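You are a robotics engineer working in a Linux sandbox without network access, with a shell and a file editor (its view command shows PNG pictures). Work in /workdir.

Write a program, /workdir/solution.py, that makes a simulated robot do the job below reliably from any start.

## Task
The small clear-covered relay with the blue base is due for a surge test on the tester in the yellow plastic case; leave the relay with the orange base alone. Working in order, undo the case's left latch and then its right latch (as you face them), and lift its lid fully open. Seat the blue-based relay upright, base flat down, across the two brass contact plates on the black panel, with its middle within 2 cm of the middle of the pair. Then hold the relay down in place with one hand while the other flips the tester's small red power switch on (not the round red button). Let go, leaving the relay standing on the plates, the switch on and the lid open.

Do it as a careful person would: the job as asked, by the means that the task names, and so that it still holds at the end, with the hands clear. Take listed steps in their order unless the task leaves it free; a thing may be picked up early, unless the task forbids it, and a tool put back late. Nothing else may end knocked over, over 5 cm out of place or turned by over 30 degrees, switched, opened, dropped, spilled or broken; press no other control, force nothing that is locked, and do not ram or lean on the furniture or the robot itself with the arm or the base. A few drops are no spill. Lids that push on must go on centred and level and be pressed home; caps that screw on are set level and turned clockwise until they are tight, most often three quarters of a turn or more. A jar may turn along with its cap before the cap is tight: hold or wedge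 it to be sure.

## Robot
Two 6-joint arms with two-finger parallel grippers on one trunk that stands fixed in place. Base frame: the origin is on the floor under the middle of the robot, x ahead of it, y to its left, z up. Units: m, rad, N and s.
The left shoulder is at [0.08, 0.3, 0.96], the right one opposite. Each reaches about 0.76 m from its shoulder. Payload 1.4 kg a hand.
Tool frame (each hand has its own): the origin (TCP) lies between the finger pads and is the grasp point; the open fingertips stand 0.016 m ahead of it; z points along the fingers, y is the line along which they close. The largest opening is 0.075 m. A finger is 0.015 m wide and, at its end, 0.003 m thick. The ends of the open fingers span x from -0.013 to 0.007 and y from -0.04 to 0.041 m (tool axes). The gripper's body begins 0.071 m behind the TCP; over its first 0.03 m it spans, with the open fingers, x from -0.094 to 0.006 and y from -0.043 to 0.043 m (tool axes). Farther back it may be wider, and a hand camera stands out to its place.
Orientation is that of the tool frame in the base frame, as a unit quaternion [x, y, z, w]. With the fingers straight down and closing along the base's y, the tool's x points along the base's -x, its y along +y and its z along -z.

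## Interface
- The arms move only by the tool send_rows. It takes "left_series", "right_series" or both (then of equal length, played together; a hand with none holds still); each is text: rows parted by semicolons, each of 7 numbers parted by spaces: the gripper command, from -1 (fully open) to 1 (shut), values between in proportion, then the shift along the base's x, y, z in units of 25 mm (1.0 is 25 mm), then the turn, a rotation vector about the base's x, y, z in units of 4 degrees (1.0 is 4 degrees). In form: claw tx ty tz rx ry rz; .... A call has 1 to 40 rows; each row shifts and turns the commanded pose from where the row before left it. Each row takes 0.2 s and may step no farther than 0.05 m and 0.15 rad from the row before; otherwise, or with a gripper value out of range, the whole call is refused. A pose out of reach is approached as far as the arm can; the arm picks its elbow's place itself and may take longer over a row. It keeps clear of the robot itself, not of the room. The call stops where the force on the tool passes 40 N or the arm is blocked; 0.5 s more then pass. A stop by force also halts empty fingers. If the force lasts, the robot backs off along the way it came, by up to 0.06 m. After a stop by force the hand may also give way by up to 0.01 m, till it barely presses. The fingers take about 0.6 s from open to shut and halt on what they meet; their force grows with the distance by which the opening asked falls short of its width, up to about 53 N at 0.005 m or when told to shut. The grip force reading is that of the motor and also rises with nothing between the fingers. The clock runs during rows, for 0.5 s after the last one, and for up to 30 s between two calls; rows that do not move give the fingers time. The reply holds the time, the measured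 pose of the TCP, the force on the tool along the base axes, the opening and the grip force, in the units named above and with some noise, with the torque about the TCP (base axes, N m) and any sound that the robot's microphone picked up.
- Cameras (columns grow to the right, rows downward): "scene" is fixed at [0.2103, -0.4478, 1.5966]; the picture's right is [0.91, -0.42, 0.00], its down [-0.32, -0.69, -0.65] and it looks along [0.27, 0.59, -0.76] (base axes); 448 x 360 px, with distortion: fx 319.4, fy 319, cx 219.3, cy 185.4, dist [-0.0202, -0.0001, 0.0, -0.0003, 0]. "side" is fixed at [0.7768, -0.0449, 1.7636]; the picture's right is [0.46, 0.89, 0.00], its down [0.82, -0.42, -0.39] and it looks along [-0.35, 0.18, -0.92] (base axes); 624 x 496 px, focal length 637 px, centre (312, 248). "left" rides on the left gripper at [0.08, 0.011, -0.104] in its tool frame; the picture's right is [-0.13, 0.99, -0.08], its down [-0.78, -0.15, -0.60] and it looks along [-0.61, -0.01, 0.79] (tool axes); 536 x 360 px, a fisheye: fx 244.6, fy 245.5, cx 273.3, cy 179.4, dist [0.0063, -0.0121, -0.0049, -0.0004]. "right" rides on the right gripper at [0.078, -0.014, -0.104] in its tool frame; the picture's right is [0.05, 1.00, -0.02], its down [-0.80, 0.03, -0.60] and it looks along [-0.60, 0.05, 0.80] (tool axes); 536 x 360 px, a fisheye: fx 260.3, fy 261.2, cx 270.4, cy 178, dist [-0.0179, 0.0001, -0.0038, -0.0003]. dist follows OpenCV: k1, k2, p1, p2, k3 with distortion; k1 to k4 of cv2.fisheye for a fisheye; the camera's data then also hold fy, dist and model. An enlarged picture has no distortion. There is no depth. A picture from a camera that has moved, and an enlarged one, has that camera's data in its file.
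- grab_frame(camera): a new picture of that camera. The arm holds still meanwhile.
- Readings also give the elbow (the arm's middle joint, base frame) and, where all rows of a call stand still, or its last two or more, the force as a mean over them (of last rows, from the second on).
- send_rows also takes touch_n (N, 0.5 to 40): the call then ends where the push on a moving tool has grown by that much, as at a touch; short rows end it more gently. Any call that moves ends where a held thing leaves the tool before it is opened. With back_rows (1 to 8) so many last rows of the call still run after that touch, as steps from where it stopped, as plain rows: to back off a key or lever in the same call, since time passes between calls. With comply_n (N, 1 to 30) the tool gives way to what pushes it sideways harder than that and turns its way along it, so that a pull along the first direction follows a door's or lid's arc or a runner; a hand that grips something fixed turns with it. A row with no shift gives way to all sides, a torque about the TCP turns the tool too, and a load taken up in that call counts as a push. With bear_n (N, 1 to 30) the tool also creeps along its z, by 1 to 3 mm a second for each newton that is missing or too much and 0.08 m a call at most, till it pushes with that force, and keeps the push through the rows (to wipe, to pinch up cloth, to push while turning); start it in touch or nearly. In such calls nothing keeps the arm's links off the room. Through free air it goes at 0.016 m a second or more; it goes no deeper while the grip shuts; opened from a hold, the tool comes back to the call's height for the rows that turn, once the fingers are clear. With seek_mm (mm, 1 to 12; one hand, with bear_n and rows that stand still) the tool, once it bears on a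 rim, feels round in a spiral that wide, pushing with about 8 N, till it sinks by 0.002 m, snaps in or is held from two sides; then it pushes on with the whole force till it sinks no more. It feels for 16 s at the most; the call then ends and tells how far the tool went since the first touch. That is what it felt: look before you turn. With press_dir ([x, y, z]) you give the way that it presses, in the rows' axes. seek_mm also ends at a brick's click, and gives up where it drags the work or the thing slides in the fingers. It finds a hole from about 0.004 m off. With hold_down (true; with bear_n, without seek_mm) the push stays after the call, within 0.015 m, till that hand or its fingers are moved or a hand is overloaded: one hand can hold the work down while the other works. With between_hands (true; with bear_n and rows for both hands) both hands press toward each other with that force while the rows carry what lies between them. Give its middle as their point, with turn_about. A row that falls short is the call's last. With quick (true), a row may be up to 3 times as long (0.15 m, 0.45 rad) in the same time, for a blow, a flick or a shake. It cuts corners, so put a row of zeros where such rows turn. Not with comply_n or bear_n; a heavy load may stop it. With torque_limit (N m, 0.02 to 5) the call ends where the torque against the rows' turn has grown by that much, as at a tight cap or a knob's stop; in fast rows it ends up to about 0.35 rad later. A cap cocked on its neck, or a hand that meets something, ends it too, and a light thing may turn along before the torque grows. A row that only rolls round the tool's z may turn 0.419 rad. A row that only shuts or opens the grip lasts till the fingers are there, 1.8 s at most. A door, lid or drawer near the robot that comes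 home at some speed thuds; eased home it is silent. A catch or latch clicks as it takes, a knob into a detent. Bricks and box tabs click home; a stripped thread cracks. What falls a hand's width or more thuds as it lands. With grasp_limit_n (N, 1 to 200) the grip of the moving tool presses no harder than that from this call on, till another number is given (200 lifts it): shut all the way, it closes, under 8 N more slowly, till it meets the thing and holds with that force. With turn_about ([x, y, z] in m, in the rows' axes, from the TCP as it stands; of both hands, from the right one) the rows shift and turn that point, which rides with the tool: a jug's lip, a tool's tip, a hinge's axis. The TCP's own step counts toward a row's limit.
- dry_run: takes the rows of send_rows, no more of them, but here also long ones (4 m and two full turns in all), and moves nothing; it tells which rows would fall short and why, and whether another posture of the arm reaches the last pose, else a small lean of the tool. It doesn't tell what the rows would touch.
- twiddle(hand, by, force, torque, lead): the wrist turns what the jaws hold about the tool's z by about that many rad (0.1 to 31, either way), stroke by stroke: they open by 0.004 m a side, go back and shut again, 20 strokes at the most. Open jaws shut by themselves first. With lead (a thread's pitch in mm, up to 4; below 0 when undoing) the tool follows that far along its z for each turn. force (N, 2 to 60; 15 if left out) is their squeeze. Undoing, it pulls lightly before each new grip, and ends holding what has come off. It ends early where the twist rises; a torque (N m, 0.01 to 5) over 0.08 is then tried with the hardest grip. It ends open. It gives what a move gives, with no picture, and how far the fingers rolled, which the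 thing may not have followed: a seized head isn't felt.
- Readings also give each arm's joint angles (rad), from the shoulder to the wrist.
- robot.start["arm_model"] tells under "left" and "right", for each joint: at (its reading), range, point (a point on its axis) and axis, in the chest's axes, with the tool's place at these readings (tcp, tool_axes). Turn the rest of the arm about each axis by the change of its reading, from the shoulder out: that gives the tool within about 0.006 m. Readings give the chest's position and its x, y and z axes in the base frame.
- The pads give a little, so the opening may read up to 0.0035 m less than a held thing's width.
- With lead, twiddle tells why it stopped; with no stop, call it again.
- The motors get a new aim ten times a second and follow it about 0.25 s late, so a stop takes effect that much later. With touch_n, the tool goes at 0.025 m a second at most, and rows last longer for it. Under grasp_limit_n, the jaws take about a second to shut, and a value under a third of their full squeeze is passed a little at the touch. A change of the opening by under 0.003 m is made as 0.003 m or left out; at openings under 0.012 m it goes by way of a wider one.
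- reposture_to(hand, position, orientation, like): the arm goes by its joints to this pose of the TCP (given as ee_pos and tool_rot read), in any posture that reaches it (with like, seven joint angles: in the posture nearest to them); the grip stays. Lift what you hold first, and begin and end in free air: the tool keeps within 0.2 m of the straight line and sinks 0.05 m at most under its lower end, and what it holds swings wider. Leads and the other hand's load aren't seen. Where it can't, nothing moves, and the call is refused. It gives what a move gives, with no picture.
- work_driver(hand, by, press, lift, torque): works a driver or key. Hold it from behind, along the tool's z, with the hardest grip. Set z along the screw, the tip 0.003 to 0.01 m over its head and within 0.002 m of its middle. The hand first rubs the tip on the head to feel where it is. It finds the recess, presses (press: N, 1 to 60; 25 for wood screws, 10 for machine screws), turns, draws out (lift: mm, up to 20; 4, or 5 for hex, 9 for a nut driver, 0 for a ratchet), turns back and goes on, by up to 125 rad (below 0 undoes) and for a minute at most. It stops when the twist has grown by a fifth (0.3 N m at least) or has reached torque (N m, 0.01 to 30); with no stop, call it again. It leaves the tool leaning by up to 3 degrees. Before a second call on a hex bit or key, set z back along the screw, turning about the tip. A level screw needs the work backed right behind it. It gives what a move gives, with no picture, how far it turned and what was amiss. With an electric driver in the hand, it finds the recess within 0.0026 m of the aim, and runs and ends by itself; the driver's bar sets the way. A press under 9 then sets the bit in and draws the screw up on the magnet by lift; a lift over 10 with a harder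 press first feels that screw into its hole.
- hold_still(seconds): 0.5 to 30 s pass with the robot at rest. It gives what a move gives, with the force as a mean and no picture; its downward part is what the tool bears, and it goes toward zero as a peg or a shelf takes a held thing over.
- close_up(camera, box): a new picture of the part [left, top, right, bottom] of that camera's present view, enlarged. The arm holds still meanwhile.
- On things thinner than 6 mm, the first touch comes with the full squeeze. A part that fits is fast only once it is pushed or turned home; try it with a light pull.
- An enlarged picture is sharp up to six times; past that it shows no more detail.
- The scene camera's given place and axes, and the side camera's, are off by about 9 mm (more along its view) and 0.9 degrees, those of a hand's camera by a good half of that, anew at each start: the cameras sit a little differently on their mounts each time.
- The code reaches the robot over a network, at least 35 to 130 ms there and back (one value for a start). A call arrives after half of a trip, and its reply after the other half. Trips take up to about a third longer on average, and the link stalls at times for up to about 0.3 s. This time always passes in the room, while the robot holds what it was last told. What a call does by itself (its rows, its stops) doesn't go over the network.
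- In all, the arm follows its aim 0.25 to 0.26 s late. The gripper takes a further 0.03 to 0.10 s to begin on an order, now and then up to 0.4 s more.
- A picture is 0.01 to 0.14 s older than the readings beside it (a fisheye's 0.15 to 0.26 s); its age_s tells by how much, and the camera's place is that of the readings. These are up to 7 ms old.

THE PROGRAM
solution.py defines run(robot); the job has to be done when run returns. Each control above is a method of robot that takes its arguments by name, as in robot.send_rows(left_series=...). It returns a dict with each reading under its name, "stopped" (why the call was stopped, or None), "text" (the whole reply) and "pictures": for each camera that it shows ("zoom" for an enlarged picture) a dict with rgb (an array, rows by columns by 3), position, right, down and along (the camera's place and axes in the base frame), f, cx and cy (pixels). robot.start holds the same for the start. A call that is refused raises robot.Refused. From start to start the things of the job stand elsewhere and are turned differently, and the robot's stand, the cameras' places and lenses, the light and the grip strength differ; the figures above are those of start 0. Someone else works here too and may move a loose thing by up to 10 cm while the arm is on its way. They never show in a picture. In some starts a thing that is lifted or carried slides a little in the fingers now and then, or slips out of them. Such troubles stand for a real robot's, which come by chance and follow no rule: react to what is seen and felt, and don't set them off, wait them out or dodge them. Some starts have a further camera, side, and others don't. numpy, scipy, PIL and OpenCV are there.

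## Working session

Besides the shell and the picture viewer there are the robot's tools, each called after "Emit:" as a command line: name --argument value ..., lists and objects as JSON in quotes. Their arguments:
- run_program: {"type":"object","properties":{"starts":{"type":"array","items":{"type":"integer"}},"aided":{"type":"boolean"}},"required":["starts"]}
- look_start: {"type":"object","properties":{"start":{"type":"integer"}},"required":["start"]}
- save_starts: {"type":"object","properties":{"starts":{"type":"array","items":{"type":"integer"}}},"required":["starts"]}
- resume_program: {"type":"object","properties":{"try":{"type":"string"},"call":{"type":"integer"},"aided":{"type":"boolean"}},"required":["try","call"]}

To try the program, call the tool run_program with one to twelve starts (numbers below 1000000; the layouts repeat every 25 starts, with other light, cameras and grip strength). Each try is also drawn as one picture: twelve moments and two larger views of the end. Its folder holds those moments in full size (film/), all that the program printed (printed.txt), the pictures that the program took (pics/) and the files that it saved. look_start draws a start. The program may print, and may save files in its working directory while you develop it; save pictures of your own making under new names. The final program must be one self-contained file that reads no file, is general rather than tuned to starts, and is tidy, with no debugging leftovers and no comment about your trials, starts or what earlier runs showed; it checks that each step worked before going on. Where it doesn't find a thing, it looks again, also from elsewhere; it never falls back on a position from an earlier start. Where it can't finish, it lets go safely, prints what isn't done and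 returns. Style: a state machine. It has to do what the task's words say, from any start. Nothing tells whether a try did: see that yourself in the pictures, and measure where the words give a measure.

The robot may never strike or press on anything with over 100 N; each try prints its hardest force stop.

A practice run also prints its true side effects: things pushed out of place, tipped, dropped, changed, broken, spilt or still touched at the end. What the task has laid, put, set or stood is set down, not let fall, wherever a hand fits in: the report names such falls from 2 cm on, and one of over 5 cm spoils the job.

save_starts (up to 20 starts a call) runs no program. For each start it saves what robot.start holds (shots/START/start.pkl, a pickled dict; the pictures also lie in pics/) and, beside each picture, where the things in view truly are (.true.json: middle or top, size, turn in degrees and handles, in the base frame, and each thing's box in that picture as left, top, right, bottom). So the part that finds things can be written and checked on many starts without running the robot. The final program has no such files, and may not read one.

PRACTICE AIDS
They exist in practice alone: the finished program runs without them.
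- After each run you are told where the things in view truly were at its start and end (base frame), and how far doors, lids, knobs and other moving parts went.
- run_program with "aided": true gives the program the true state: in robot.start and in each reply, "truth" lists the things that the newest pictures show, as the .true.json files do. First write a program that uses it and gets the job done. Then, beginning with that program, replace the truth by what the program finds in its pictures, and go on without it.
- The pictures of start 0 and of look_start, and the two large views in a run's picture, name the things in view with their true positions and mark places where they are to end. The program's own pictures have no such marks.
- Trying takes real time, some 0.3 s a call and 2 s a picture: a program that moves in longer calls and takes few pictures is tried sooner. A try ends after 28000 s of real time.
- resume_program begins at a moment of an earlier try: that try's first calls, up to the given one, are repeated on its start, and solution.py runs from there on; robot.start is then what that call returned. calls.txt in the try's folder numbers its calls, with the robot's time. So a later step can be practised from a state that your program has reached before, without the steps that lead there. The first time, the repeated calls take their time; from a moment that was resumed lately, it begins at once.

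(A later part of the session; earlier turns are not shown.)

```bash
cd /workdir && head -c 29000 src/e_job.py
```

```text
# --------------------------------------------------------------------------------------------------------- job

class State(enum.Enum):
    SURVEY = "finding the tester and the relays"
    LEFT_LATCH = "undoing the left latch"
    RIGHT_LATCH = "undoing the right latch"
    OPEN_LID = "opening the lid"
    SEAT_RELAY = "seating the relay on the plates"
    SWITCH_ON = "switching on while the relay is held down"
    PUT_BACK = "putting the tester back in its place"
    CHECK = "checking the result"
    MAKE_ROOM = "setting the relay aside"
    BRING_NEAR = "sliding the tester within reach"
    DONE = "done"


STEPS = list(State)[:8]
MOST_VISITS = 7

HARDEST_GRIP, RELAY_GRIP, HOLD_DOWN_FORCE = 200, 25, 7
RELAY_OPENING = 0.056
RELAY_SPHERES = np.array([(x, y, z) for x in (-10, 10) for y in (-10, 10) for z in (-19, 0, 19)]) * MM
SEAT_TOLERANCE = 0.012
# How far from its shoulder an arm still works with ease at the open lid, the plates and the switch.
LID_REACH, SEAT_REACH, HOLD_REACH, HOLD_ACROSS_REACH, FLIP_REACH = 0.68, 0.665, 0.735, 0.5, 0.71


def cheapest(costs):
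    """From an array of costs for each arm: the arm and the index of the least; None and None if all are infinite."""
    arm = min(costs, key=lambda key: costs[key].min())
    return (arm, costs[arm].argmin()) if np.isfinite(costs[arm].min()) else (None, None)


def stand_off(p, R):
    """Where the hand waits before it closes in on a relay."""
    return p - 0.045 * R[..., 2] + 0.03 * Z, R


class Job:
    """The state machine. A state's method does one step, checks it, and gives the next state or raises Setback."""

    def __init__(self, robot):
        self.scene = Scene(robot)
        self.done = set()
        self.home = None

    def run(self):
        state, visits = State.SURVEY, collections.Counter()
        while state is not State.DONE and visits[state] < MOST_VISITS:
            self.scene.variety = 0.2 * visits[state]
            visits[state] += 1
            try:
                self.clear_hands()
                if state is not State.SURVEY:
                    self.scene.track_tester()
                state = getattr(self, state.name.lower())()
            except Setback as setback:
                print(f"Setback in {state.value}: {setback}.")
                self.let_go()
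        if state is not State.DONE:
            self.give_up()

    def after(self, *finished):
        """Note steps as done. Gives the first step that isn't."""
        self.done.update(finished)
        return next((step for step in STEPS if step not in self.done), State.DONE)

    def clear_hands(self):
        for arm in self.scene.arms:
            self.scene.park(arm)

    def let_go(self):
        """Stop pushing, release what is pinched and draw the fingers off it."""
        for arm in self.scene.arms:
            try:
                arm.relax()
                if len(arm.load) and arm.gap() > 0.02:
                    arm.feel(arm.pose().shifted(-0.2 * Z), -Z, 0.2)
                arm.load = arm.load[:0]
                if arm.gap() > arm.opening + 0.005:
                    arm.grip(min(arm.gap() + 0.02, FULL_OPENING))
                if arm.distance(arm.pose().p) > 0.3:
                    arm.nudge(0.015 * Z - 0.035 * arm.pose().R[:, 2])
            except Setback as setback:
                print(f"Setback in letting go: {setback}.")

    def give_up(self):
        try:
            self.clear_hands()
            self.put_back()
            self.clear_hands()
        except Setback:
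            self.let_go()
        print("Not done: " + "; ".join(step.value for step in STEPS if step not in self.done) + ".")

    # The states.

    def survey(self):
        scene = self.scene
        scene.find_tester()
        for arm in scene.arms:
            scene.calibrate(arm)
            if arm.distance(scene.tester.p) < 0.8:
                scene.register(arm)
            scene.park(arm)
        scene.orange, scene.relay = scene.search(orange, False), scene.search(blue, True)
        if not scene.relay:
            raise Setback("the relay with the blue base isn't in sight")
        return self.after(State.SURVEY)

    def left_latch(self):
        return self.undo_latch("left", State.LEFT_LATCH)

    def right_latch(self):
        return self.undo_latch("right", State.RIGHT_LATCH)

    def undo_latch(self, name, step):
        """Slip the shut fingertips in behind the hasp, prise it off its keeper by opening them, and sweep it down."""
        scene, tester, x = self.scene, self.scene.tester, LATCH_X[name]
        swerve, first, last, roll = grid((-10, 0, 10), range(20, 46, 5), range(25, 51, 5), (-90, 90))
        R = tool_axes(scene.back() + swerve, first, roll)
        way = [(tester(mm(x, y, z)) - R @ TIP, R) for y, z in ((-150, 165), (-125, 128))]
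        for angle in range(20, 181, 20):
            R = tool_axes(scene.back() + swerve, first + (last - first) * angle / 180, roll)
            on_leg = on_hasp(name, angle * DEG, np.interp(angle, (20, 60), (0.05, 0.038)))
            way.append((tester(on_leg) - R @ (TIP - 0.012 * X), R))

        def plan(ignored):
            return cheapest({arm: np.mean([scene.strain(arm, p, R, 0, ("body", "hasps", "lid"), ignored) for p, R in way], 0)
                             + abs(swerve) + abs(first - 25 * DEG) + 0.3 * abs(last - 45 * DEG) for arm in scene.arms})

        arm, choice = plan(())
        tab = [on_hasp(name, np.linspace(0, np.pi, 20), 0.054) + side * X for side in (-0.013, 0, 0.013)]
        if not arm or scene.relay and relay_box(scene.relay).distance(tester(np.vstack(tab))).min() < 0.008:
            return State.MAKE_ROOM if plan(("relay",))[0] else State.BRING_NEAR
        above, ready, *sweep = (Pose(p[choice], R[choice]) for p, R in way)
        scene.travel(arm, above, 0)
        if hasp_angle(scene.register(arm), tester, name) < 25 * DEG:
            arm.reach(ready)
            arm.nudge(tester.R @ mm(0, 25, -2), step=0.004)
            for _ in range(4):
                arm.line(arm.leaning(Pose(arm.pose().p, ready.R), tester.R @ [0, 4, -12]), step=0.004)
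                if tester.local(arm.pose()(TIP))[2] < 0.118:
                    break
            arm.grip(0.012, grasp_limit_n=HARDEST_GRIP)
            arm.opening = 0
            arm.relax()
        arm.line(*sweep, step=0.01)
        arm.line(arm.pose().shifted(tester.R @ mm(0, -10, 0) - 0.02 * arm.pose().R[:, 2]), above.shifted(-0.01 * tester.R[:, 1]))
        if hasp_angle(scene.register(arm), tester, name) < 100 * DEG:
            raise Setback("the hasp doesn't hang open")
        return self.after(step)

    def open_lid(self):
        """Pinch a keeper on the lid's front and lead it round the hinge, till the lid's own weight takes it home."""
        scene, tester = self.scene, self.scene.tester
        side, swerve, first, last, end = grid((-1, 1), range(-15, 16, 5), (55, 60, 65), range(50, 91, 10),
                                              (105,) if scene.lid else (93, 96, 99, 102))
        keeper = mm(0, -126, 113) + np.outer(np.sign(side), mm(LATCH_X["right"], 0, 0))
        arc = [(tester(HINGE + np.einsum("nij,nj->ni", turn(X, -angle), keeper - HINGE)),
                tool_axes(scene.back() + swerve, first + (angle / end) ** 2 * (last - first)))
               for angle in np.linspace(scene.lid, end, 21)]
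        before = arc[0][0] + tester.R @ mm(0, -55, 20), arc[0][1]
        arm, choice = cheapest({
            arm: scene.strain(arm, *before, 0.04) + 3 * abs(swerve) + abs(first - 60 * DEG) + 0.5 * last - 3 * end
            + np.max([scene.strain(arm, p, R, 0.04, ("body",), ("lid",)) for p, R in arc[::5]], 0) for arm in scene.arms})
        if not arm:
            return State.BRING_NEAR
        before, *arc = (Pose(p[choice], R[choice]) for p, R in [before] + arc)
        scene.travel(arm, before, 0.04)
        scene.register(arm)
        arm.reach(arc[0].shifted(-0.006 * tester.R[:, 1]))
        arm.nudge(0.007 * tester.R[:, 1])
        arm.grip(0, grasp_limit_n=HARDEST_GRIP)
        if not 0.009 < arm.gap() < 0.02:
            raise Setback("the fingers missed the lid's keeper")
        arm.line(*arc[1:])
        arm.grip(0.04)
        arm.nudge(0.03 * Z - 0.04 * arm.pose().R[:, 2])
        scene.turn_camera_on(arm, tester(mm(0, 50, 140)), 0.36)
        scene.measure_lid(arm)
        return self.after(State.OPEN_LID) if scene.lid == LID_OPEN else State.OPEN_LID

    def seat_relay(self):
        """Stand the relay on the plates. If no hand can do so at one go, first put it where that is easier."""
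        scene = self.scene
        self.find_relay()
        if not self.move_relay(seat=True):
            return State.BRING_NEAR
        return self.after(State.SEAT_RELAY) if self.seated() else State.SEAT_RELAY

    def switch_on(self):
        """Press the relay down with one hand's fingertips while the other's push the lever over."""
        scene, tester = self.scene, self.scene.tester
        if not self.hands_for_switching(tester, 0.012):
            return State.BRING_NEAR
        holder, flipper = self.hands_for_switching(tester, 0.012)
        before_lever, push = self.poise_at_switch(flipper)
        above_relay = self.hold_down(holder)
        if not above_relay:
            self.done.discard(State.SEAT_RELAY)
            return State.SEAT_RELAY
        for _ in range(3):
            self.flip(flipper, push)
            flipper.line(flipper.pose().shifted(-0.015 * push.R[:, 2]), before_lever)
            if self.look_at_lever(flipper):
                holder.relax()
                holder.line(above_relay)
                return self.after(State.SWITCH_ON)
        raise Setback("the lever doesn't go over")

    def put_back(self):
        if self.home and norm(self.home.p - self.scene.tester.p) > 0.02:
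            self.slide_tester(self.home(HANDLE) - self.scene.tester(HANDLE))
            return State.PUT_BACK
        return self.after(State.PUT_BACK)

    def check(self):
        scene = self.scene
        arm = min(scene.arms, key=lambda arm: arm.distance(scene.tester(PLATES)))
        scene.turn_camera_on(arm, scene.tester(PLATES), 0.26)
        scene.register(arm)
        scene.relay = scene.spot(scene.masked(arm.view(scene.tester(PLATES), 0.11)), blue)
        scene.park(arm)
        if not self.seated(0.017):
            self.done -= {State.SEAT_RELAY, State.PUT_BACK}
            return State.SEAT_RELAY
        return self.after(State.CHECK)

    def make_room(self):
        """Stand the relay on a free spot farther from the tester."""
        self.find_relay()
        if not self.move_relay(seat=False):
            raise Setback("no hand can get at the relay")
        return self.after()

    def bring_near(self):
        """Slide the tester by as little as brings the rest of the job within reach, keeping it off the relays."""
        scene, tester = self.scene, self.scene.tester
        footprint = [scene.obstacles(scene.left)[name] for name in ("body", "handle", "hasps")]
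        needs = [(point, reach - 0.01) for step, point, reach in self.reaches() if step not in self.done]

        def serves(shift):
            moved = tester.shifted(shift)
            return self.hands_for_switching(moved, 0) and all(scene.nearest(moved(point)) < reach for point, reach in needs)

        def clears(shift, relay):
            if not relay or scene.on_panel(relay):
                return True
            swept = relay(RELAY_SPHERES) - np.linspace(0.3 * shift, shift, 8)[:, None]
            return min(box.distance(swept).min() for box in footprint) > 0.022

        shifts = sorted((mm(x, y, 0) for x in range(-80, 21, 10) for y in range(-240, -19, 10)),
                        key=lambda shift: norm(shift * [1.5, 1, 0]))
        shifts = [shift for shift in shifts @ tester.R.T if serves(shift) and clears(shift, scene.orange)]
        if not shifts:
            raise Setback("the tester can't be brought within reach")
        shifts = [shift for shift in shifts if clears(shift, scene.relay)]
        if not shifts:
            return State.MAKE_ROOM
        self.home = self.home or tester
        self.slide_tester(shifts[0])
        return self.after()

    def reaches(self):
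        """For the steps that one arm does alone: a point of the tester, and how near to a shoulder it has to be."""
        scene = self.scene
        places = [PLATES] + ([scene.tester.local(scene.relay.p)] if scene.on_panel(scene.relay) else [])
        return [(State.OPEN_LID, mm(-99, 140, 0), LID_REACH)] + [(State.SEAT_RELAY, place, SEAT_REACH) for place in places]

    # The relay.

    def find_relay(self):
        self.scene.relay = self.scene.relay or self.scene.search(blue, True)
        self.clear_hands()
        if not self.scene.relay:
            raise Setback("the relay with the blue base isn't in sight")

    def seated(self, tolerance=SEAT_TOLERANCE):
        relay = self.scene.relay
        return relay and relay.R[2, 2] > 0.9 and norm((relay.p - self.scene.tester(PLATES))[:2]) < tolerance

    def relay_goals(self, seat):
        """Where the relay may be put, the most wanted first: lists of middles, each list with the relay's axes."""
        scene, relay = self.scene, self.scene.relay
        if seat:
            yield [scene.tester(PLATES + RELAY_HALF * Z)], np.eye(3)
            if any(scene.nearest(scene.tester(point)) > reach for _, point, reach in self.reaches()[1:]):
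                return
        spots = [scene.tester(mm(x, -243, 0)) for x in (110, 80, 40, 0)]
        spots = [spot for spot in spots if not scene.orange or norm(spot - scene.orange.p) > 0.075]
        yield [spot + RELAY_HALF[2] * Z for spot in spots], np.eye(3)
        if relay.R[2, 2] < 0.9:
            yield [spot + RELAY_HALF[0] * Z for spot in spots], turn(X, np.pi / 2)

    def plan_move(self, seat, poised):
        """The easiest way to take the relay and put it at a goal: an arm and its pose here and there, or None."""
        scene = self.scene
        held_R = tool_axes(*grid((0, 90, 180, 270), range(0, 181, 5), (0, 180)))
        held_p = mm(0, 0, 12) - 0.004 * held_R[..., 2]
        p, R = scene.relay(held_p), scene.relay.R @ held_R

        def strain(arm, p, R):
            return (scene.strain(arm, p, R, RELAY_OPENING, ("body",), ("relay",))
                    + scene.strain(arm, *stand_off(p, R), RELAY_OPENING, (), ("relay",)))

        takes = {}
        for arm in scene.arms:
            end_on = abs(unit(scene.relay.local(stand_off(p, R)[0] + R @ arm.mount.p))[:, 2]) > 0.9
            change = np.minimum(norm(rotation_vector(R @ arm.pose().R.T), axis=1) / 0.2, 1) if arm is poised else 2
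            takes[arm] = strain(arm, p, R) + 0.7 * end_on + 0.5 * change
        for middles, axes in self.relay_goals(seat):
            goal_R = np.tile(turn(Z, scene.back() + np.arange(0, 360, 10) * DEG) @ axes, (len(middles), 1, 1))
            goal_p, plans = np.repeat(middles, 36, 0), []
            for arm, costs in takes.items():
                for i in np.flatnonzero(np.isfinite(costs)):
                    there_p, there_R = goal_p + goal_R @ held_p[i], goal_R @ held_R[i]
                    base_away = goal_R[:, :, 2] @ unit((arm.foot - goal_p[0]) * [1, 1, 0])
                    cost = costs[i] + strain(arm, there_p, there_R) + 2 * base_away + np.linspace(0, 0.3, len(goal_p))
                    j = cost.argmin()
                    plans.append(((arm, Pose(p[i], R[i]), Pose(there_p[j], there_R[j])), -cost[j]))
            plan, merit = best_of(plans)
            if np.isfinite(merit):
                return plan
        return None

    def move_relay(self, seat):
        """Take the relay, set it down at a goal and look at it there. False if no arm can do that."""
        scene, arm = self.scene, None
        for _ in range(5):
            plan = self.plan_move(seat, arm)
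            if not plan:
                return False
            poised, (arm, take, put) = arm, plan
            waiting = Pose(*stand_off(take.p, take.R))
            if arm is poised and norm((waiting @ arm.mount).p - (arm.pose() @ arm.mount).p) + norm(waiting.p - arm.pose().p) < 0.06:
                break
            scene.park(scene.other(arm))
            scene.travel(arm, waiting, RELAY_OPENING)
            self.look_at_relay(arm)
        else:
            raise Setback("the relay doesn't stay where it is seen")
        held = take.inverse() @ scene.relay
        arm.reach(take.shifted(0.5 * (waiting.p - take.p)), tolerance=0.004)
        arm.nudge(0.5 * (take.p - waiting.p))
        arm.settle(take)
        scene.relay = None
        arm.grip(0, grasp_limit_n=RELAY_GRIP)
        if not 0.027 < arm.gap() < 0.039:
            raise Setback("the fingers missed the relay")
        arm.load = np.c_[held(RELAY_SPHERES), [0.012] * len(RELAY_SPHERES)]
        arm.nudge(0.04 * Z)
        scene.travel(arm, put.shifted(0.035 * Z), speed=0.6)
        if scene.on_panel(put):
            scene.register(arm)
        arm.settle(put.shifted(0.035 * Z), tolerance=0.004)
        if arm.gap() < 0.02:
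            raise Setback("the relay slipped from the fingers")
        if not arm.feel(put, -Z, 0.02):
            raise Setback("nothing takes the relay's weight")
        arm.load = arm.load[:0]
        arm.grip(RELAY_OPENING)
        arm.nudge(stand_off(put.p, put.R)[0] - put.p)
        scene.relay = put @ held
        self.look_at_relay(arm)
        return True

    def look_at_relay(self, arm):
        """Find the relay anew from close by. It is forgotten if it isn't there."""
        scene, expected = self.scene, self.scene.relay
        scene.relay = None
        if scene.on_panel(expected):
            scene.register(arm)
        for radius in (0.07, 0.25):
            view = scene.masked(arm.view(expected.p, radius))
            found = scene.spot(view, blue, expected)
            if found:
                break
        else:
            raise Setback("the relay isn't where it was")
        found, _ = fit(view, relay_model(blue), found, 0.015, (0.03, 0.03, 0.1))
        floor = PLATES[2] if scene.on_panel(found) else 0
        level = Rotation.align_vectors(Z, found.R @ np.round(found.R[2]))[0].as_matrix() @ found.R
        scene.relay = Pose([*found.p[:2], scene.tester.p[2] + floor + abs(level[2]) @ RELAY_HALF], level)
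        arm.correct(scene.relay @ found.inverse())

    # The switch.

    def hands_for_switching(self, tester, leeway):
        """The arms that hold the relay and flip the switch with the tester at a pose; None if they don't reach."""
        scene = self.scene
        for holder, reach in ((scene.right, HOLD_REACH), (scene.left, HOLD_ACROSS_REACH)):
            if (holder.distance(tester(PLATES)) < reach + leeway
                    and scene.other(holder).distance(tester(SWITCH_PIVOT)) < FLIP_REACH + leeway):
                return holder, scene.other(holder)
        return None

    def poise_at_switch(self, arm):
        """Bring the shut fingers before the lever. Gives that pose, and the one in which they touch the lever."""
        scene, tester = self.scene, self.scene.tester
        swerve, tilt = grid(range(-45, 46, 5), range(35, 76, 5))
        R = tool_axes(scene.back() + swerve, tilt)
        way = [tester(mm(-100, y, z)) - R @ TIP for y, z in ((-75, 135), (-47, 100), (-30, 100))]
        cost = sum(scene.strain(arm, p, R, 0, ("body", "switch")) for p in way) + 2 * abs(swerve) + abs(tilt - 50 * DEG)
        if np.isinf(cost.min()):
            raise Setback("the hand can't get at the switch")
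        before, push = (Pose(p[cost.argmin()], R[cost.argmin()]) for p in way[:2])
        scene.travel(arm, before, 0)
        self.look_at_lever(arm)
        return before, push

    def look_at_lever(self, arm):
        """Line a hand up with the lever. True if that is on, by its look or else by the click that it gave."""
        scene = self.scene
        scene.register(arm)
        on, pose = find_lever(scene.masked(arm.view(scene.tester(SWITCH_PIVOT), 0.05)), scene.tester)
        arm.correct(scene.tester @ pose.inverse())
        return scene.rig.clicked() if on is None else on

    def hold_down(self, arm):
        """Press on the relay's top. Gives the pose that the hand came from, or None if the relay isn't seated."""
        scene = self.scene
        swerve, tilt, roll = grid(range(-30, 31, 10), range(0, 81, 5), (-90, -45, 0, 45, 90))
        R = tool_axes(bearing(scene.relay.p - arm.foot) + swerve, tilt, roll)
        from_top = abs(R[:, 2, :2]) @ mm(5, 2)[:, None] * Z - R @ TIP
        aloof = 0.025 * Z - 0.03 * unit((scene.relay.p - arm.foot) * [1, 1, 0])
        cost = sum(scene.strain(arm, scene.relay(RELAY_HALF * Z) + from_top + off, R, 0, ("relay",)) for off in (0, aloof))
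        cost += abs(swerve) + abs(tilt - 20 * DEG) + 0.3 * abs(roll)
        if np.isinf(cost.min()):
            raise Setback("the hand can't get over the relay")
        on_top = Pose(from_top[cost.argmin()], R[cost.argmin()])
        above = on_top.shifted(scene.relay(RELAY_HALF * Z) + aloof)
        scene.travel(arm, above, 0)
        self.look_at_relay(arm)
        if not self.seated(0.015):
            return None
        on_top = on_top.shifted(scene.relay(RELAY_HALF * Z))
        arm.reach(on_top.shifted(0.025 * Z), tolerance=0.004)
        if not arm.feel(on_top, -Z, 0.008):
            raise Setback("the fingertips missed the relay's top")
        arm.line(arm.leaning(arm.corrected(arm.aim), -HOLD_DOWN_FORCE * Z), step=0.005)
        if norm(arm.pose()(TIP) - on_top(TIP)) > 0.014:
            raise Setback("the fingertips slid on the relay's top")
        return above

    def flip(self, arm, push):
        """Feel for the lever, then push harder and harder till it clicks or gives."""
        back, rig = self.scene.tester.R[:, 1], self.scene.rig
        rig.sounds.clear()
        arm.reach(push.shifted(-0.014 * back))
        if arm.feel(push, back, 0.007):
            touching = arm.corrected(arm.aim)
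            for force in range(2, 23, 2):
                if rig.clicked() or (arm.pose().p - push.p) @ back > 0.012:
                    break
                arm.line(arm.leaning(touching, force * back))
        arm.relax()

    # The tester.

    def slide_tester(self, shift):
        """Pinch the carrying handle and draw it along the table by a shift."""
        scene, tester = self.scene, self.scene.tester
        swerve, tilt, roll = grid(range(-10, 11, 5), range(25, 71, 5), (-90, 90))
        R = tool_axes(scene.back() + swerve, tilt, roll)
        moving = ("handle", "hasps", "body", "lid", "switch") + ("relay",) * int(scene.on_panel(scene.relay))
        way = [tester(HANDLE) - away * R[..., 2] for away in (0.075, 0.004)]
        arm, choice = cheapest({
            arm: sum(scene.strain(arm, p, R, 0.034, ("handle", "hasps", "body")) for p in way) + 2 * abs(swerve) + abs(tilt - 40 * DEG)
            + scene.strain(arm, way[1] + shift, R, 0.034, (), moving)
            for arm in scene.arms})
        if not arm:
            raise Setback("no hand can get at the tester's handle")
        above, take = (Pose(p[choice], R[choice]) for p in way)
        scene.travel(arm, above, 0.034)
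        scene.register(arm)
        arm.reach(take.shifted(-0.025 * take.R[:, 2]))
        arm.nudge(0.025 * take.R[:, 2])
        arm.grip(0, grasp_limit_n=HARDEST_GRIP)
        if not 0.011 < arm.gap() < 0.022:
            raise Setback("the fingers missed the handle")
        start, force = arm.pose(), 6 * unit(shift)
        for _ in range(40):
            miss = (start.p + shift - arm.pose().p) * [1, 1, 0]
            if norm(miss) < 0.006 or norm(force) > 30 or arm.gap() < 0.011:
                break
            on_way = Pose([*(arm.pose().p + unit(miss) * min(norm(miss), 0.02))[:2], start.p[2]], start.R)
            arm.line(arm.leaning(on_way, force - 3 * Z), step=0.006)
            force += 100 * (on_way.p - arm.pose().p) * [1, 1, 0]
        arm.relax()
        moved = (arm.pose().p - start.p) * [1, 1, 0]
        arm.grip(0.034)
        arm.nudge(above.p - take.p)
        scene.move_tester(tester.shifted(moved))


def run(robot):
    Job(robot).run()
```

```bash
cd /workdir && tail -c +29001 src/e_job.py; cat dev/wrap.py dev/mk.sh dev/lg.sh dev/ed.py
```

```text
# ---- development wrapper (not part of the final program)
import pickle, time, traceback, sys
_LOG = open('log.txt', 'w'); _T = {}; _J = []; _V = []
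np.set_printoptions(suppress=True, linewidth=200, precision=1)
def _log(*a): print(f'[{_J[0].scene.rig.robot._n if _J else 0}]', *a, file=_LOG, flush=True)
def _true_case():
    try:
        a, b = (np.array(_T[f'surge counter tester {k} latch']['pivot']) for k in ('left', 'right')); hp = np.array(_T['surge counter tester lid']['pivot'])
        y = hp - (a + b) / 2; y[2] = 0; x = unit(unit(b - a) + np.cross(unit(y), Z)); y = np.cross(Z, x)
        return Pose(hp - 0.113 * y - 0.1 * Z, np.c_[x, y, Z])
    except KeyError: return None
def _truth():
    C = _true_case(); s = ''
    if C:
        s = f'TRUE case {C.p*1000} {bearing(C.R[:,0])/DEG:.1f}'
        for k, t in _T.items():
            if 'volt' in k: s += f" {k[:3]} {C.local(np.array(t['centre']))*1000} yaw {(t['yaw']-bearing(C.R[:,0])/DEG)%90:.0f} tilt {t['tilt']}"
            elif 'now' in t and 'black' not in k: s += f" {k.replace('surge counter tester ','')[:5]}={t['now']}"
    return s
def _loc(pose, tip=False):
    T = _J[0].scene.tester or Pose(); P = T.inverse() @ pose; z = P.R[:, 2]
    return f"{(P(TIP) if tip else P.p)*1000} h{bearing(z)/DEG-90:.0f} t{np.arccos(np.clip(-z[2],-1,1))/DEG:.0f} y{bearing(P.R[:,0])/DEG:.0f}"
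def _wrap(owner, name, after):
    old = getattr(owner, name) if owner else globals()[name]
    def new(*a, **k):
        r = old(*a, **k); after(r, *a, **k); return r
    setattr(owner, name, new) if owner else globals().__setitem__(name, new)
def _call(r, rig, control, **kw):
    for t in r.get('truth', []) or []: _T[t['name']] = t
    if control == 'send_rows':
        side = 'left' if 'left_series' in kw else 'right'; arm = getattr(_J[0].scene, side)
        who = [f.name for f in traceback.extract_stack() if f.name not in ('new', '_call', 'send', 'line', 'run')][-2:]
        T = _J[0].scene.tester or Pose()
        _log('  ', side[0], '/'.join(who), kw[side + '_series'].count(';') + 1, 'tip', _loc(arm.pose(), True), 'F', np.array(r[side + '_force']) @ T.R, f'gap {arm.gap()*1000:.1f}', r.get('heard') or '', r['stopped'] or '')
_wrap(Rig, 'call', _call)
def _view(v, cam, *a): v.n, v.name = cam.rig.robot._n, cam.name; _V.append(v); v.fits = []; v.masks = [[]]; v.truth = dict(_T); v.tester = _J[0].scene.tester; v.lid = _J[0].scene.lid
_wrap(Camera, 'view', _view)
_wrap(Scene, 'masked', lambda r, s, v: v.masks.append(r.hidden))
def _fit(r, view, model, guess, *a, **k):
    who = sys._getframe(2).f_code.co_name
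    if who not in ('find_relay', 'find_tester', 'support'):
        _log('   fit', who, view.name, f'{r[1]:.2f}', 'moved', (r[0].p - guess.p) * 1000, rotation_vector(r[0].R @ guess.R.T) / DEG)
        view.fits.append((who, (view.pose.p, view.pose.R), (r[0].p, r[0].R), r[1]))
_wrap(None, 'fit', _fit)
_wrap(None, 'find_tester', lambda r, v: _log('   find_tester', v.name, f'{r[1]:.2f}', r[0] and (r[0].p * 1000, round(bearing(r[0].R[:, 0]) / DEG, 1))))
def _fr(r, v, c, T, floor, *a):
    if r[0]: _log('   find_relay', v.name, c.__name__, f'{r[1]:.2f}', _loc(r[0])); v.fits.append((c.__name__, (v.pose.p, v.pose.R), (r[0].p, r[0].R), r[1]))
_wrap(None, 'find_relay', _fr)
_wrap(None, 'lid_angle', lambda r, *a: _log('   lid', round(r / DEG), _truth()))
_wrap(None, 'hasp_angle', lambda r, *a: _log('   hasp', round(r / DEG), _truth()))
_wrap(Job, 'look_at_relay', lambda r, j, arm: _log('   relay', _loc(j.scene.relay), _truth()))
_wrap(Arm, 'correct', lambda r, arm, m: _log('   corr', arm.side[0], (arm.pose().p - m.local(arm.pose().p)) * 1000, 'offset', arm.offset * 1000, 'skew', rotation_vector(arm.skew) / DEG))
for _s in State:
    if _s is not State.DONE: _wrap(Job, _s.name.lower(), lambda r, j, s=_s: _log('==', s.name, '->', r.name, f'cpu {time.process_time():.0f} t {j.scene.rig.readings["t"]:.0f}', _truth()))
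_let_go = Job.let_go
def _lg(j): _log('!! SETBACK', sys.exc_info()[1], _truth()); _J.append(1); assert len(_J) <= _MAXSET + 1, 'enough'; _let_go(j)
Job.let_go = _lg
_MAXSET = 99
def run(robot):
    job = Job(robot); _J.append(job)
    try: job.run()
    except AssertionError: print('aborted')
    finally:
        print('calls', robot._n, 'cpu', round(time.process_time()))
        pickle.dump([dict(n=v.n, name=v.name, pose=(v.pose.p, v.pose.R), fits=v.fits, truth=v.truth, lid=v.lid, tester=v.tester and (v.tester.p, v.tester.R), hidden=[c.normals for c in v.masks[-1]]) for v in _V], open('views.pkl', 'wb'))
# usage: mk.sh [max setbacks] : dev/prog.py = the program; solution.py = the program + logging wrapper
cd /workdir && cat src/[a-e]_*.py > dev/prog.py && sed "s/^_MAXSET = .*/_MAXSET = ${1:-99}/" dev/wrap.py | cat dev/prog.py - > solution.py && python3 -m py_compile solution.py
# usage: lg.sh start [from-regex] [to-regex] : compact log of the last run of that start
d=$(ls -d /workdir/runs/*_start$1 | tail -1)
sed -n "/${2:-.}/,/${3:-NEVER}/p" $d/log.txt | sed -e 's/  */ /g' -e 's/\[ /[/g' -e 's/ \]/]/g' -e 's/ 110 \[[^]]*\] yaw [0-9]* tilt 0//' -e 's/left =168.0 right=168.0//' -e 's/fire =-0.0//' -e 's/\([0-9]\)\.\([] ]\)/\1\2/g'| cut -c1-220
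def sub(f,*pairs):
    import glob
    p=glob.glob(f'/workdir/src/{f}_*.py')[0] if len(f)==1 else f; s=open(p).read()
    for pr in pairs:
        if len(pr)==2:
            assert s.count(pr[0])==1,(s.count(pr[0]),pr[0]); s=s.replace(*pr)
        else:
            assert s.count(pr[0])==1,(s.count(pr[0]),pr[0]); a=s.index(pr[0]); b=s.index(pr[1],a+1) if pr[1] else len(s); s=s[:a]+pr[2]+s[b:]
    open(p,'w').write(s)
```

```bash
cd /workdir && cat src/b_sight.py
```

```text
# ------------------------------------------------------------------------------------------------------- sight

def yellow(r, g, b):
    return np.minimum(np.minimum(r - b, 2.5 * (g - b)), 4 * (r - 0.9 * g)) / (r + 100)


def not_yellow(r, g, b):
    return 0.4 - yellow(r, g, b)


def blue(r, g, b):
    return np.minimum(b - r, 2 * (b - g)) / (b + 15)


def red(r, g, b):
    return (r - g - 1.5 * np.maximum(g - b, 0)) / (r + 30)


def orange(r, g, b):
    return np.minimum(r - b, 2 * (r - 1.3 * g)) / (r + 30)


class View:
    """A picture with the pose and the lens of the camera that took it."""

    def __init__(self, picture):
        axes = np.column_stack([picture[key] for key in ("right", "down", "along")])
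        self.pose = Pose(picture["position"], Rotation.from_matrix(axes).as_matrix())
        self.rgb = cv2.GaussianBlur(np.asarray(picture["rgb"], np.float32), (0, 0), 0.7)
        self.size = np.array(self.rgb.shape[1::-1])
        self.f = picture["f"]
        self.focal = np.array([self.f, picture.get("fy", self.f)])
        self.centre = np.array([picture["cx"], picture["cy"]]) - 0.5
        self.fisheye = picture.get("model") == "fisheye"
        self.dist = np.array(picture.get("dist", (0, 0)), float)[:4 if self.fisheye else 2]
        self.hidden = []
        self.edge_of_field = np.cos(0.47 * self.size[0] / self.f) if self.fisheye else 0.0

    def spread(self, angle):
        """How far from the picture's centre, in focal lengths, the lens puts a ray at an angle to its axis."""
        r = np.minimum(angle, 1.45) if self.fisheye else np.tan(np.minimum(angle, 1.3))
        return r * (1 + sum(k * np.minimum(r, 1.3) ** (2 * i + 2) for i, k in enumerate(self.dist)))

    def project(self, points):
        d = self.pose.local(points)
        angle = np.arctan2(norm(d[..., :2], axis=-1), d[..., 2])
        return self.centre + self.focal * unit(d[..., :2]) * self.spread(angle)[..., None]

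    def rays(self, pixels):
        flat, table = (pixels - self.centre) / self.focal, np.linspace(0, 1.3, 500)
        angle = np.interp(norm(flat, axis=-1), self.spread(table), table)[..., None]
        return np.concatenate([unit(flat) * np.sin(angle), np.cos(angle)], -1) @ self.pose.R.T

    def hide(self, parts):
        """The same view, disregarding the picture where these convex parts are."""
        view = copy.copy(self)
        view.hidden = self.hidden + [Cone(self.pose.local(part), np.zeros(3)) for part in parts]
        return view

    def sample(self, points):
        """Red, green and blue as seen toward rows of points; NaN outside the picture and where it is hidden."""
        pixels = self.project(points).astype(np.float32)
        seen = cv2.remap(self.rgb, pixels, None, cv2.INTER_LINEAR, borderValue=(np.nan,) * 3)
        rays = unit(self.pose.local(points))
        seen[covered(self.hidden, rays, 4 / self.f) | (rays[..., 2] < self.edge_of_field)] = np.nan
        return np.moveaxis(seen, -1, 0)


class Cone:
    """The outline of a convex part as seen from an eye: its corners, and the outward normal of each side."""

    def __init__(self, part, eye):
        rays = part - eye
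        axis = unit(unit(rays).mean(0))
        for _ in range(20):
            worst = unit(rays[np.argmin(unit(rays) @ axis)])
            if worst @ axis > 0.05:
                break
            axis = unit(axis + 0.1 * worst)
        u = unit(np.cross(axis, np.eye(3)[np.argmin(abs(axis))]))
        flat = rays @ np.column_stack([u, np.cross(axis, u)]) / np.maximum(rays @ axis, 1e-4)[:, None]
        self.corners = rays[cv2.convexHull(flat.astype(np.float32), returnPoints=False).ravel()]
        self.normals = unit(np.cross(np.roll(self.corners, -1, 0), self.corners))

    def covers(self, rays, slack=0.0):
        return (unit(rays) @ self.normals.T).max(-1) < slack

    def rim(self, spacing):
        """Rays spread evenly along the outline, with their normals."""
        ends = np.roll(self.corners, -1, 0)
        spans = norm(unit(ends) - unit(self.corners), axis=1)
        place = np.interp(np.arange(spacing / 2, spans.sum(), spacing), np.r_[0, spans.cumsum()],
                          np.arange(len(spans) + 1))
        side, share = place.astype(int), (place % 1)[:, None]
        a, b = self.corners[side], ends[side]
        weight_a, weight_b = (1 - share) / norm(a, axis=1)[:, None], share / norm(b, axis=1)[:, None]
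        return (a * weight_a + b * weight_b) / (weight_a + weight_b), self.normals[side]


def covered(cones, rays, slack=0.0):
    hit = np.zeros(rays.shape[:-1], bool)
    for cone in cones:
        hit |= cone.covers(rays, slack)
    return hit


EDGE_PLACES = np.arange(-8, 9)


def edge_profiles(view, colour, points, normals, step):
    """How clearly a colour (None: any) ends at EDGE_PLACES, in steps of that angle along each point's normal."""
    rays = points - view.pose.p
    across = points[:, None] + (normals * norm(rays, axis=1)[:, None])[:, None] * np.arange(-11.5, 12)[:, None] * step
    one, two = (view.sample(across + side * step * np.cross(rays, normals)[:, None]) for side in (-0.7, 0.7))
    seen = (one + two) / 2
    strength = norm(sliding_window_view(seen, 8, axis=2) @ [0, 0, 0.2, 0.8, -0.8, -0.2, 0, 0], axis=0)
    slant = norm(sliding_window_view(one - two, 8, axis=2) @ [0, 0, 0, 0.5, 0.5, 0, 0, 0], axis=0)
    strength = np.maximum(strength - (1 if colour else 2.5) * slant, 0)
    strength /= norm(np.nan_to_num(seen), axis=0).max(1, keepdims=True) + 30
    if colour:
        tint = sliding_window_view(np.log(np.clip(colour(*seen), 0.08, 1) + 0.1), 8, axis=1)
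        strength *= np.clip((tint[..., :3].max(-1) - tint[..., 5:].mean(-1)) / 0.4, 0, 1)
    else:
        strength = np.maximum(strength - 0.015, 0)
    nearby = sliding_window_view(np.pad(strength, ((0, 0), (2, 2)), "edge"), 5, axis=1).max(-1)
    return (strength / (nearby + 1e-6)) ** 3 * nearby / (nearby + 0.02)


class Shape:
    """Convex parts of one colour. A well (its floor and its mouth) is a hollow in them with a floor of another."""

    def __init__(self, colour, parts, well=()):
        self.colour, self.parts, self.well = colour, parts, well

    def outline(self, eye, spacing):
        """Points round the shape as seen from an eye, and the normals that lead off the shape there."""
        cones, well = [Cone(part, eye) for part in self.parts], [Cone(part, eye) for part in self.well]
        found = []
        for cone in cones:
            rays, normals = cone.rim(spacing)
            free = ~covered([other for other in cones if other is not cone], rays, -1e-5)
            found.append(np.hstack([rays + eye, normals])[free])
        for cone, other in zip(well, well[::-1]):
            rays, normals = cone.rim(spacing)
            found.append(np.hstack([rays + eye, -normals])[other.covers(rays)])
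        return np.hsplit(np.vstack(found), 2)

    def trace(self, view, pose, spacing, step):
        """The outline of the shape at a pose, and the edges that a view has near it."""
        points, normals = self.outline(pose.local(view.pose.p), spacing)
        points, normals = pose(points), normals @ pose.R.T
        return points, normals, edge_profiles(view, self.colour, points, normals, step)


def tester_model(lid_angle):
    """The shut tester, or the open one with what is on its panel."""
    if not lid_angle:
        return [Shape(yellow, BODY + LID + [SEAM])]
    return [Shape(yellow, BODY + [lid_swing(lid_angle)(part) for part in LID], WELL),
            Shape(yellow, [PLATE_PAIR]), Shape(None, [DISPLAY]), Shape(red, [FIRE_BUTTON])]


def relay_model(colour):
    return [Shape(None, [RELAY_BASE, RELAY_COVER]), Shape(colour, [RELAY_BASE])]


def fit(view, model, guess, shift, tilt, pivot=None, search=0.03, starts=1):
    """Move a model (a list of shapes) from a guessed pose till its outlines lie on the edges of their colours.

    shift and tilt tell how far the guess may be off, along and about the base's axes (about the pivot), and search
    tells that as an angle in the picture. Gives the pose and its support: how much of the outline lies on an edge.
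    """
    pivot = guess.p if pivot is None else pivot
    spread = np.r_[np.broadcast_to(shift, 3), np.broadcast_to(tilt, 3)]
    pixel = 1 / view.f
    spacing = np.arctan(norm(np.ptp(np.vstack(model[0].parts), axis=0)) / norm(guess.p - view.pose.p)) / 100

    def moved(change):
        return swing(pivot, turn(change[3:] * spread[3:])).shifted(change[:3] * spread[:3]) @ guess

    results = []
    for change in np.vstack([np.zeros(6), np.random.default_rng(0).normal(0, 0.7, (starts - 1, 6))]):
        for step in np.r_[np.geomspace(max(search / 6, pixel), pixel, 5), pixel]:
            pose, before = moved(change), change
            traces = [shape.trace(view, pose, spacing, step) for shape in model]
            points, normals, edges = (np.vstack(column) for column in zip(*traces))
            in_view, edges = np.isfinite(edges[:, 8]).sum(), np.nan_to_num(edges)
            slopes = np.hstack([normals, np.cross(points - pivot, normals)]) * spread
            slopes /= norm(points - view.pose.p, axis=1)[:, None] * step
            for width in np.geomspace(4, 1, 12):
                apart = EDGE_PLACES - (slopes @ (change - before))[:, None]
                pull = edges * np.exp(-(apart / width) ** 2 / 2)
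                miss = (pull * apart).sum(1) / (pull.sum(1) + 1e-9)
                weighted = slopes.T * 0.1 * pull.max(1)
                change = change + np.linalg.solve(weighted @ slopes + np.eye(6), weighted @ miss - change)
        support = (edges * (abs(apart) < 1.5)).max(1).sum() / max(in_view, 0.3 * len(points))
        results.append((moved(change), support - 0.003 * change @ change))
    return best_of(results)


def blobs(view, mask):
    """The patches of a mask, largest first: the ray to each and its solid angle."""
    _, _, stats, middles = cv2.connectedComponentsWithStats(mask.astype(np.uint8))
    rays, beside, below = (view.rays(middles[1:] + pixel) for pixel in ((0, 0), (1, 0), (0, 1)))
    sizes = stats[1:, cv2.CC_STAT_AREA] * norm(np.cross(beside - rays, below - rays), axis=1)
    return [(rays[i], sizes[i]) for i in np.argsort(-sizes)[:40] if not covered(view.hidden, rays[i] @ view.pose.R)]


def best_of(findings):
    return max(findings, key=lambda finding: finding[1], default=(None, 0.0))


def find_tester(view):
    """The shut tester's pose, without any guess, and its support."""
    findings = []
    for ray, size in blobs(view, yellow(*cv2.split(view.rgb)) > 0.27)[:2]:
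        shown_area = 0.066 * abs(ray[2]) + 0.042 * norm(ray[:2])
        for hidden_share in (0, 0.3):
            middle = view.pose.p + ray * np.sqrt(shown_area * (1 - hidden_share) / size)
            if norm(middle[:2]) < 1.2:
                findings += [fit(view, tester_model(0), Pose(middle - 0.072 * Z, turn(Z, yaw)), 0.1, 0.3 * Z, search=0.08)
                             for yaw in bearing(middle) + np.arange(-170, -9, 20) * DEG]
    return best_of(findings)


def resting_axes():
    """Guesses at the ways a relay can rest: upright (the first three), on its top, and on a side."""
    square, around = np.arange(3) * 30 * DEG, np.arange(12) * 30 * DEG
    return np.vstack([turn(Z, square), turn(Z, square) @ turn(X, np.pi), turn(Z, around) @ turn(X, np.pi / 2)])


def relay_likeness(view, colour, pose):
    """From 0 to 1: whether a relay at a pose would have the colour on its base, and not on the far end of its cover."""
    eye = pose.local(view.pose.p)
    face = np.array([mm(18, y, -21) for y in range(-14, 15, 7)])
    sides = [face @ R.T for R in turn(Z, np.arange(4) * np.pi / 2) if eye @ R[:, 0] > 0.3 * norm(eye[:2])]
    top = np.array([mm(x, y, 29) for x in (-10, 0, 10) for y in (-10, 0, 10)])
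    base_tint, top_tint = (np.nan_to_num(colour(*view.sample(pose(points)[None]))) for points in (np.vstack(sides), top))
    return np.clip((base_tint - max(np.median(top_tint), 0)) / 0.2, 0, 1).mean()


def find_relay(view, colour, tester, floor, inside, ways):
    """A relay with a base of that colour that rests at a height in the tester's frame, in a place that is inside."""
    tint = colour(*cv2.split(view.rgb))
    findings = []
    for ray, size in blobs(view, (tint > 0.17) & (tint > cv2.blur(np.maximum(tint, 0), (61, 61)) + 0.1)):
        for R in ways:
            middle_height = tester.p[2] + floor + abs(R[2]) @ RELAY_HALF
            base = R @ RELAY_BASE.mean(0) - 0.01 * abs(R[2, 2]) * unit(ray * [1, 1, 0])
            distance = (middle_height + base[2] - view.pose.p[2]) / min(ray[2], -0.01)
            guess = Pose(view.pose.p + ray * distance - base, R)
            if ray[2] < -0.15 and 2e-5 < size * distance ** 2 < 2.5e-3 and inside(tester.local(guess.p)):
                pose, support = fit(view, relay_model(colour), guess, mm(15, 15, 4), 0.4 * Z, search=0.015 / distance)
                in_view = np.isfinite(view.sample(pose(np.vstack([RELAY_BASE, RELAY_COVER]))[None])).mean()
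                findings.append((pose, support * np.sqrt(in_view * relay_likeness(view, colour, pose))))
        if len(findings) > 50:
            break
    return best_of(findings)


def hasp_angle(view, tester, name):
    """How far a hasp stands open, from its yellow legs and tab against the table; 0 if it doesn't show there."""
    frame = np.array([(x, 0, r) for x in (-11, 11) for r in (34, 40, 46)] + [(x, -5, 51) for x in (-8, -4, 0, 4, 8)])
    around = np.array([(x, 0, r) for x in (-20, 0, 20) for r in (32, 38)])
    angles, scores = np.arange(0, 170, 4) * DEG, []
    body = [Cone(tester(part), view.pose.p) for part in BODY + LID]
    for angle in angles:
        points = (tester @ Pose(on_hasp(name, 0, 0), turn(X, angle)))(np.vstack([frame, around]) * MM)
        points = points + np.arange(-3, 4)[:, None, None] * MM * tester.R[:, 0]
        tint = np.ma.masked_invalid(yellow(*view.sample(points)))
        tint[covered(body, points - view.pose.p, 0.01)] = np.ma.masked
        contrast = np.clip((tint[:, :len(frame)] - np.ma.median(tint[:, len(frame):])) / 0.15, 0, 1)
        scores.append(np.ma.filled(contrast, 0).mean(1).max())
    return angles[np.argmax(scores)] if max(scores) > 0.45 else 0.0


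def lid_angle(view, tester):
    """How far the lid stands open."""
    def support(angle):
        return fit(view, [Shape(yellow, LID)], tester @ lid_swing(angle), 0.001, 0, search=0.01)[1]

    rough = max(np.arange(0, 106, 5) * DEG, key=support)
    return max(rough + np.arange(-4, 5) * DEG, key=support) if rough else 0.0


def find_lever(view, tester):
    """Whether the switch's red lever leans back (on), and the tester's pose as the lever tells it."""
    (off, off_support), (on, on_support) = (fit(view, [Shape(red, [lever(state)])], tester, 0.0015, 0) for state in (0, 1))
    if max(off_support, on_support) < 0.25:
        return None, tester
    return (True, on) if on_support > off_support else (False, off)
```

```bash
cd /workdir && sh dev/lg.sh 20 "== SURVEY"; echo ------; sh dev/lg.sh 19 "== SURVEY"
```

```text
[17] == SURVEY -> LEFT_LATCH cpu 16 t 28 TRUE case [567.5 -401.5 750] -111.0 left =0.0 right=0.0 lid=-0.0 24 [77.2 -271.9 29] yaw 85 tilt 0
[18] fit track_tester side 0.92 moved [0 0 0] [0 0 0]
[19] r travel/travel 14 tip [-99.2 -149.7 169.5] h1 t25 y-0 F [-0.1 0.9 2.1] gap 0.0 
[20] fit register right 0.87 moved [-0.9 1.9 -3.9] [1.1 0.5 0.5]
[20] corr r [0.6 2.4 0.2] offset [-2 2.8 3.7] skew [0.7 -0 -0.7]
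[20] hasp 0 TRUE case [567.5 -401.5 750] -111.0 left =0.0 right=0.0 lid=-0.0 24 [77.2 -271.9 29] yaw 85 tilt 0
[21] r undo_latch/reach 4 tip [-98.2 -125.1 132.6] h-0 t25 y-0 F [-1.2 -1 2.4] gap 0.0 
[22] r reach/settle 1 tip [-99.4 -123.9 129.6] h0 t25 y-0 F [-0.4 -1.2 1.4] gap 0.0 
[23] r undo_latch/nudge 7 tip [-98.6 -111.4 122.9] h-1 t23 y-0 F [2.7 -5.9 1.3] gap 0.0 
[24] r left_latch/undo_latch 11 tip [-99.1 -113 112.6] h1 t24 y0 F [-0.4 -2 8.3] gap 0.0 
[25] r undo_latch/grip 3 tip [-99.5 -117.7 115.1] h1 t23 y0 F [-1 -3.7 10] gap 10.5 
[26] r undo_latch/relax 3 tip [-98.7 -116.5 114.7] h1 t24 y-0 F [0.8 -0.7 -0.3] gap 0.0 
[27] r left_latch/undo_latch 19 tip [-84.1 -133.7 23.9] h-0 t43 y0 F [3.9 -7.2 3.3] gap 0.0 
[28] r left_latch/undo_latch 14 tip [-97.3 -159 161.2] h-1 t25 y0 F [0.2 -0.6 -2.6] gap 0.0 
[29] fit register right 0.83 moved [-0.2 -2.4 -0.7] [0.4 -0.1 -0.5]
[29] corr r [-0.7 2.8 -0.2] offset [-2.7 5.6 3.4] skew [0.7 0.2 -1.3]
[29] hasp 164 TRUE case [567.6 -402.2 750] -111.2 left =168.0 right=0.0 lid=-0.0 24 [77.3 -272.1 29] yaw 85 tilt 0
[29] == LEFT_LATCH -> RIGHT_LATCH cpu 20 t 57 TRUE case [567.6 -402.2 750] -111.2 left =168.0 right=0.0 lid=-0.0 24 [77.3 -272.1 29] yaw 85 tilt 0
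[30] r travel/travel 14 tip [46.3 -254.6 319.1] h9 t25 y-80 F [-0.5 1.8 -1.4] gap 0.0 
[31] fit track_tester side 0.91 moved [0.5 -0.2 0] [0 0 -0.1]
[32] r travel/travel 17 tip [100.2 -149.8 166.9] h-1 t25 y-180 F [-0.7 1.1 1.6] gap 0.0 
[33] fit register right 0.87 moved [-3.7 10.7 -1.5] [1.1 2 0.8]
[33] corr r [-3.1 -4.9 -3.9] offset [-5.9 0.7 -0.5] skew [-1.5 -0.4 -0.7]
[33] hasp 0 TRUE case [567.6 -402.2 750] -111.2 left =168.0 right=0.0 lid=-0.0 24 [77.3 -272.1 29] yaw 85 tilt 0
[34] r undo_latch/reach 4 tip [99.9 -128.5 124.3] h-0 t25 y-180 F [-0.4 -5.7 -0.9] gap 0.0 
[35] r reach/settle 1 tip [99.5 -123.6 127.7] h-0 t25 y-180 F [-0.6 -5.5 -0.5] gap 0.0 
[36] r undo_latch/nudge 7 tip [98.6 -112.8 123.5] h1 t22 y-180 F [-0.2 -6.8 0.9] gap 0.0 
[37] r right_latch/undo_latch 13 tip [103.1 -114.6 110.5] h-3 t23 y179 F [0.8 1.7 7] gap 0.0 
[38] r undo_latch/grip 3 tip [101.6 -118.4 114] h-2 t23 y179 F [0 3.2 0.3] gap 4.8 stopped in row 1 (right hand): the force on the tool passed its limit at 40 N (the readings are from after the stop); the commanded pose 
[38] !! SETBACK the right arm was stopped: stopped in row 1 (right hand): the force on the tool passed its limit at 40 N (the readings are from after the stop); the commanded pose is now the measured one TRUE case [568.5
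------
[17] == SURVEY -> LEFT_LATCH cpu 15 t 29 TRUE case [682.3 111.2 741] -59.8 left =0.0 right=0.0 lid=-0.0 24 [104.7 -323.8 29] yaw 67 tilt 0
[18] fit track_tester side 0.82 moved [-0 -0 0] [0 0 -0]
[19] l travel/travel 11 tip [-100.3 -150 166.2] h-11 t25 y170 F [-5.1 -1.3 -1.5] gap 0.0 
[20] fit register left 0.83 moved [0.8 -4.1 -1.4] [-0.9 -0.3 -0.5]
[20] corr l [0.1 -0.7 2.6] offset [2 2.1 0.8] skew [-1.1 1.1 0.2]
[20] hasp 0 TRUE case [682.3 111.2 741] -59.8 left =0.0 right=0.0 lid=-0.0 24 [104.7 -323.8 29] yaw 67 tilt 0
[21] l undo_latch/reach 4 tip [-99.1 -125 135.3] h-11 t26 y170 F [0.3 -0.3 1.3] gap 0.0 
[22] l reach/settle 1 tip [-98.8 -124.9 129.8] h-11 t25 y170 F [-5.2 -2.8 2.1] gap 0.0 
[23] l undo_latch/nudge 7 tip [-98.9 -111 122.8] h-10 t24 y170 F [-5.6 -6.9 0.7] gap 0.0 
[24] l left_latch/undo_latch 13 tip [-99.4 -111.7 114.1] h-10 t23 y170 F [1.5 -2.8 9.5] gap 0.0 
[25] l undo_latch/grip 3 tip [-99.7 -117.9 113.6] h-10 t23 y170 F [-2.5 -6.1 8.3] gap 12.0 
[26] l undo_latch/relax 4 tip [-100 -119.4 113.5] h-10 t22 y170 F [-7.7 -2.6 -0.8] gap 0.0 
[27] l left_latch/undo_latch 19 tip [-111 -131.1 28.3] h-11 t43 y169 F [0.1 -4.4 2.9] gap 0.0 
[28] l left_latch/undo_latch 15 tip [-98.5 -159.9 168.3] h-11 t26 y170 F [-5.5 -3.1 -1.4] gap 0.0 
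[29] fit register left 0.84 moved [0.7 4.6 -0.2] [-0.5 -0 0.4]
[29] corr l [-0.7 -4.9 0.3] offset [1.3 -2.7 1.1] skew [-1.2 1.4 0.7]
[29] hasp 164 TRUE case [683.2 111.4 741] -60.0 left =168.0 right=0.0 lid=-0.0 24 [105.2 -324.4 29] yaw 67 tilt 0
[29] == LEFT_LATCH -> RIGHT_LATCH cpu 18 t 57 TRUE case [683.2 111.4 741] -60.0 left =168.0 right=0.0 lid=-0.0 24 [105.2 -324.4 29] yaw 67 tilt 0
[30] l travel/travel 11 tip [-287.9 -267.8 332.8] h-47 t25 y-138 F [2.2 0.7 1.2] gap 0.0 
[31] fit track_tester side 0.84 moved [0.5 0.1 0] [0 0 -0.1]
[32] r travel/travel 15 tip [96.5 -152.5 168.2] h-0 t30 y-180 F [-3.2 -12.6 -2] gap 0.0 
[33] fit register right 0.85 moved [-11.9 -10.6 -10.8] [-2.4 4.1 -0.8]
[33] corr r [0.8 1.6 -1.7] offset [-4.4 7 7.2] skew [-2.8 -3 -1.4]
[33] hasp 0 TRUE case [683.2 111.4 741] -60.0 left =168.0 right=0.0 lid=-0.0 24 [105.2 -324.4 29] yaw 67 tilt 0
[34] r undo_latch/reach 4 tip [100.3 -124.9 135.9] h-0 t31 y-180 F [0.9 3.8 1.2] gap 0.0 
[35] r reach/settle 1 tip [99 -124.4 130.7] h-0 t30 y180 F [-0.2 -5.8 0.6] gap 0.0 
[36] r reach/settle 1 tip [99.7 -123 126.6] h-0 t31 y180 F [2 6 1.5] gap 0.0 
[37] r reach/settle 1 tip [99.1 -124.6 127.8] h0 t30 y180 F [-0.1 -0.6 0.7] gap 0.0 
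[38] r undo_latch/nudge 7 tip [98.7 -124.9 127.9] h-0 t30 y180 F [-0.9 -3.8 0.6] gap 0.0 
[38] !! SETBACK the right arm was stopped: row 1 (row 1: the arm can't take that pose from this posture; short by 0.003 m and 0.0 rad) TRUE case [683.2 111.4 741] -60.0 left =168.0 right=0.0 lid=-0.0 24 [105.2 -324.4 29]
```

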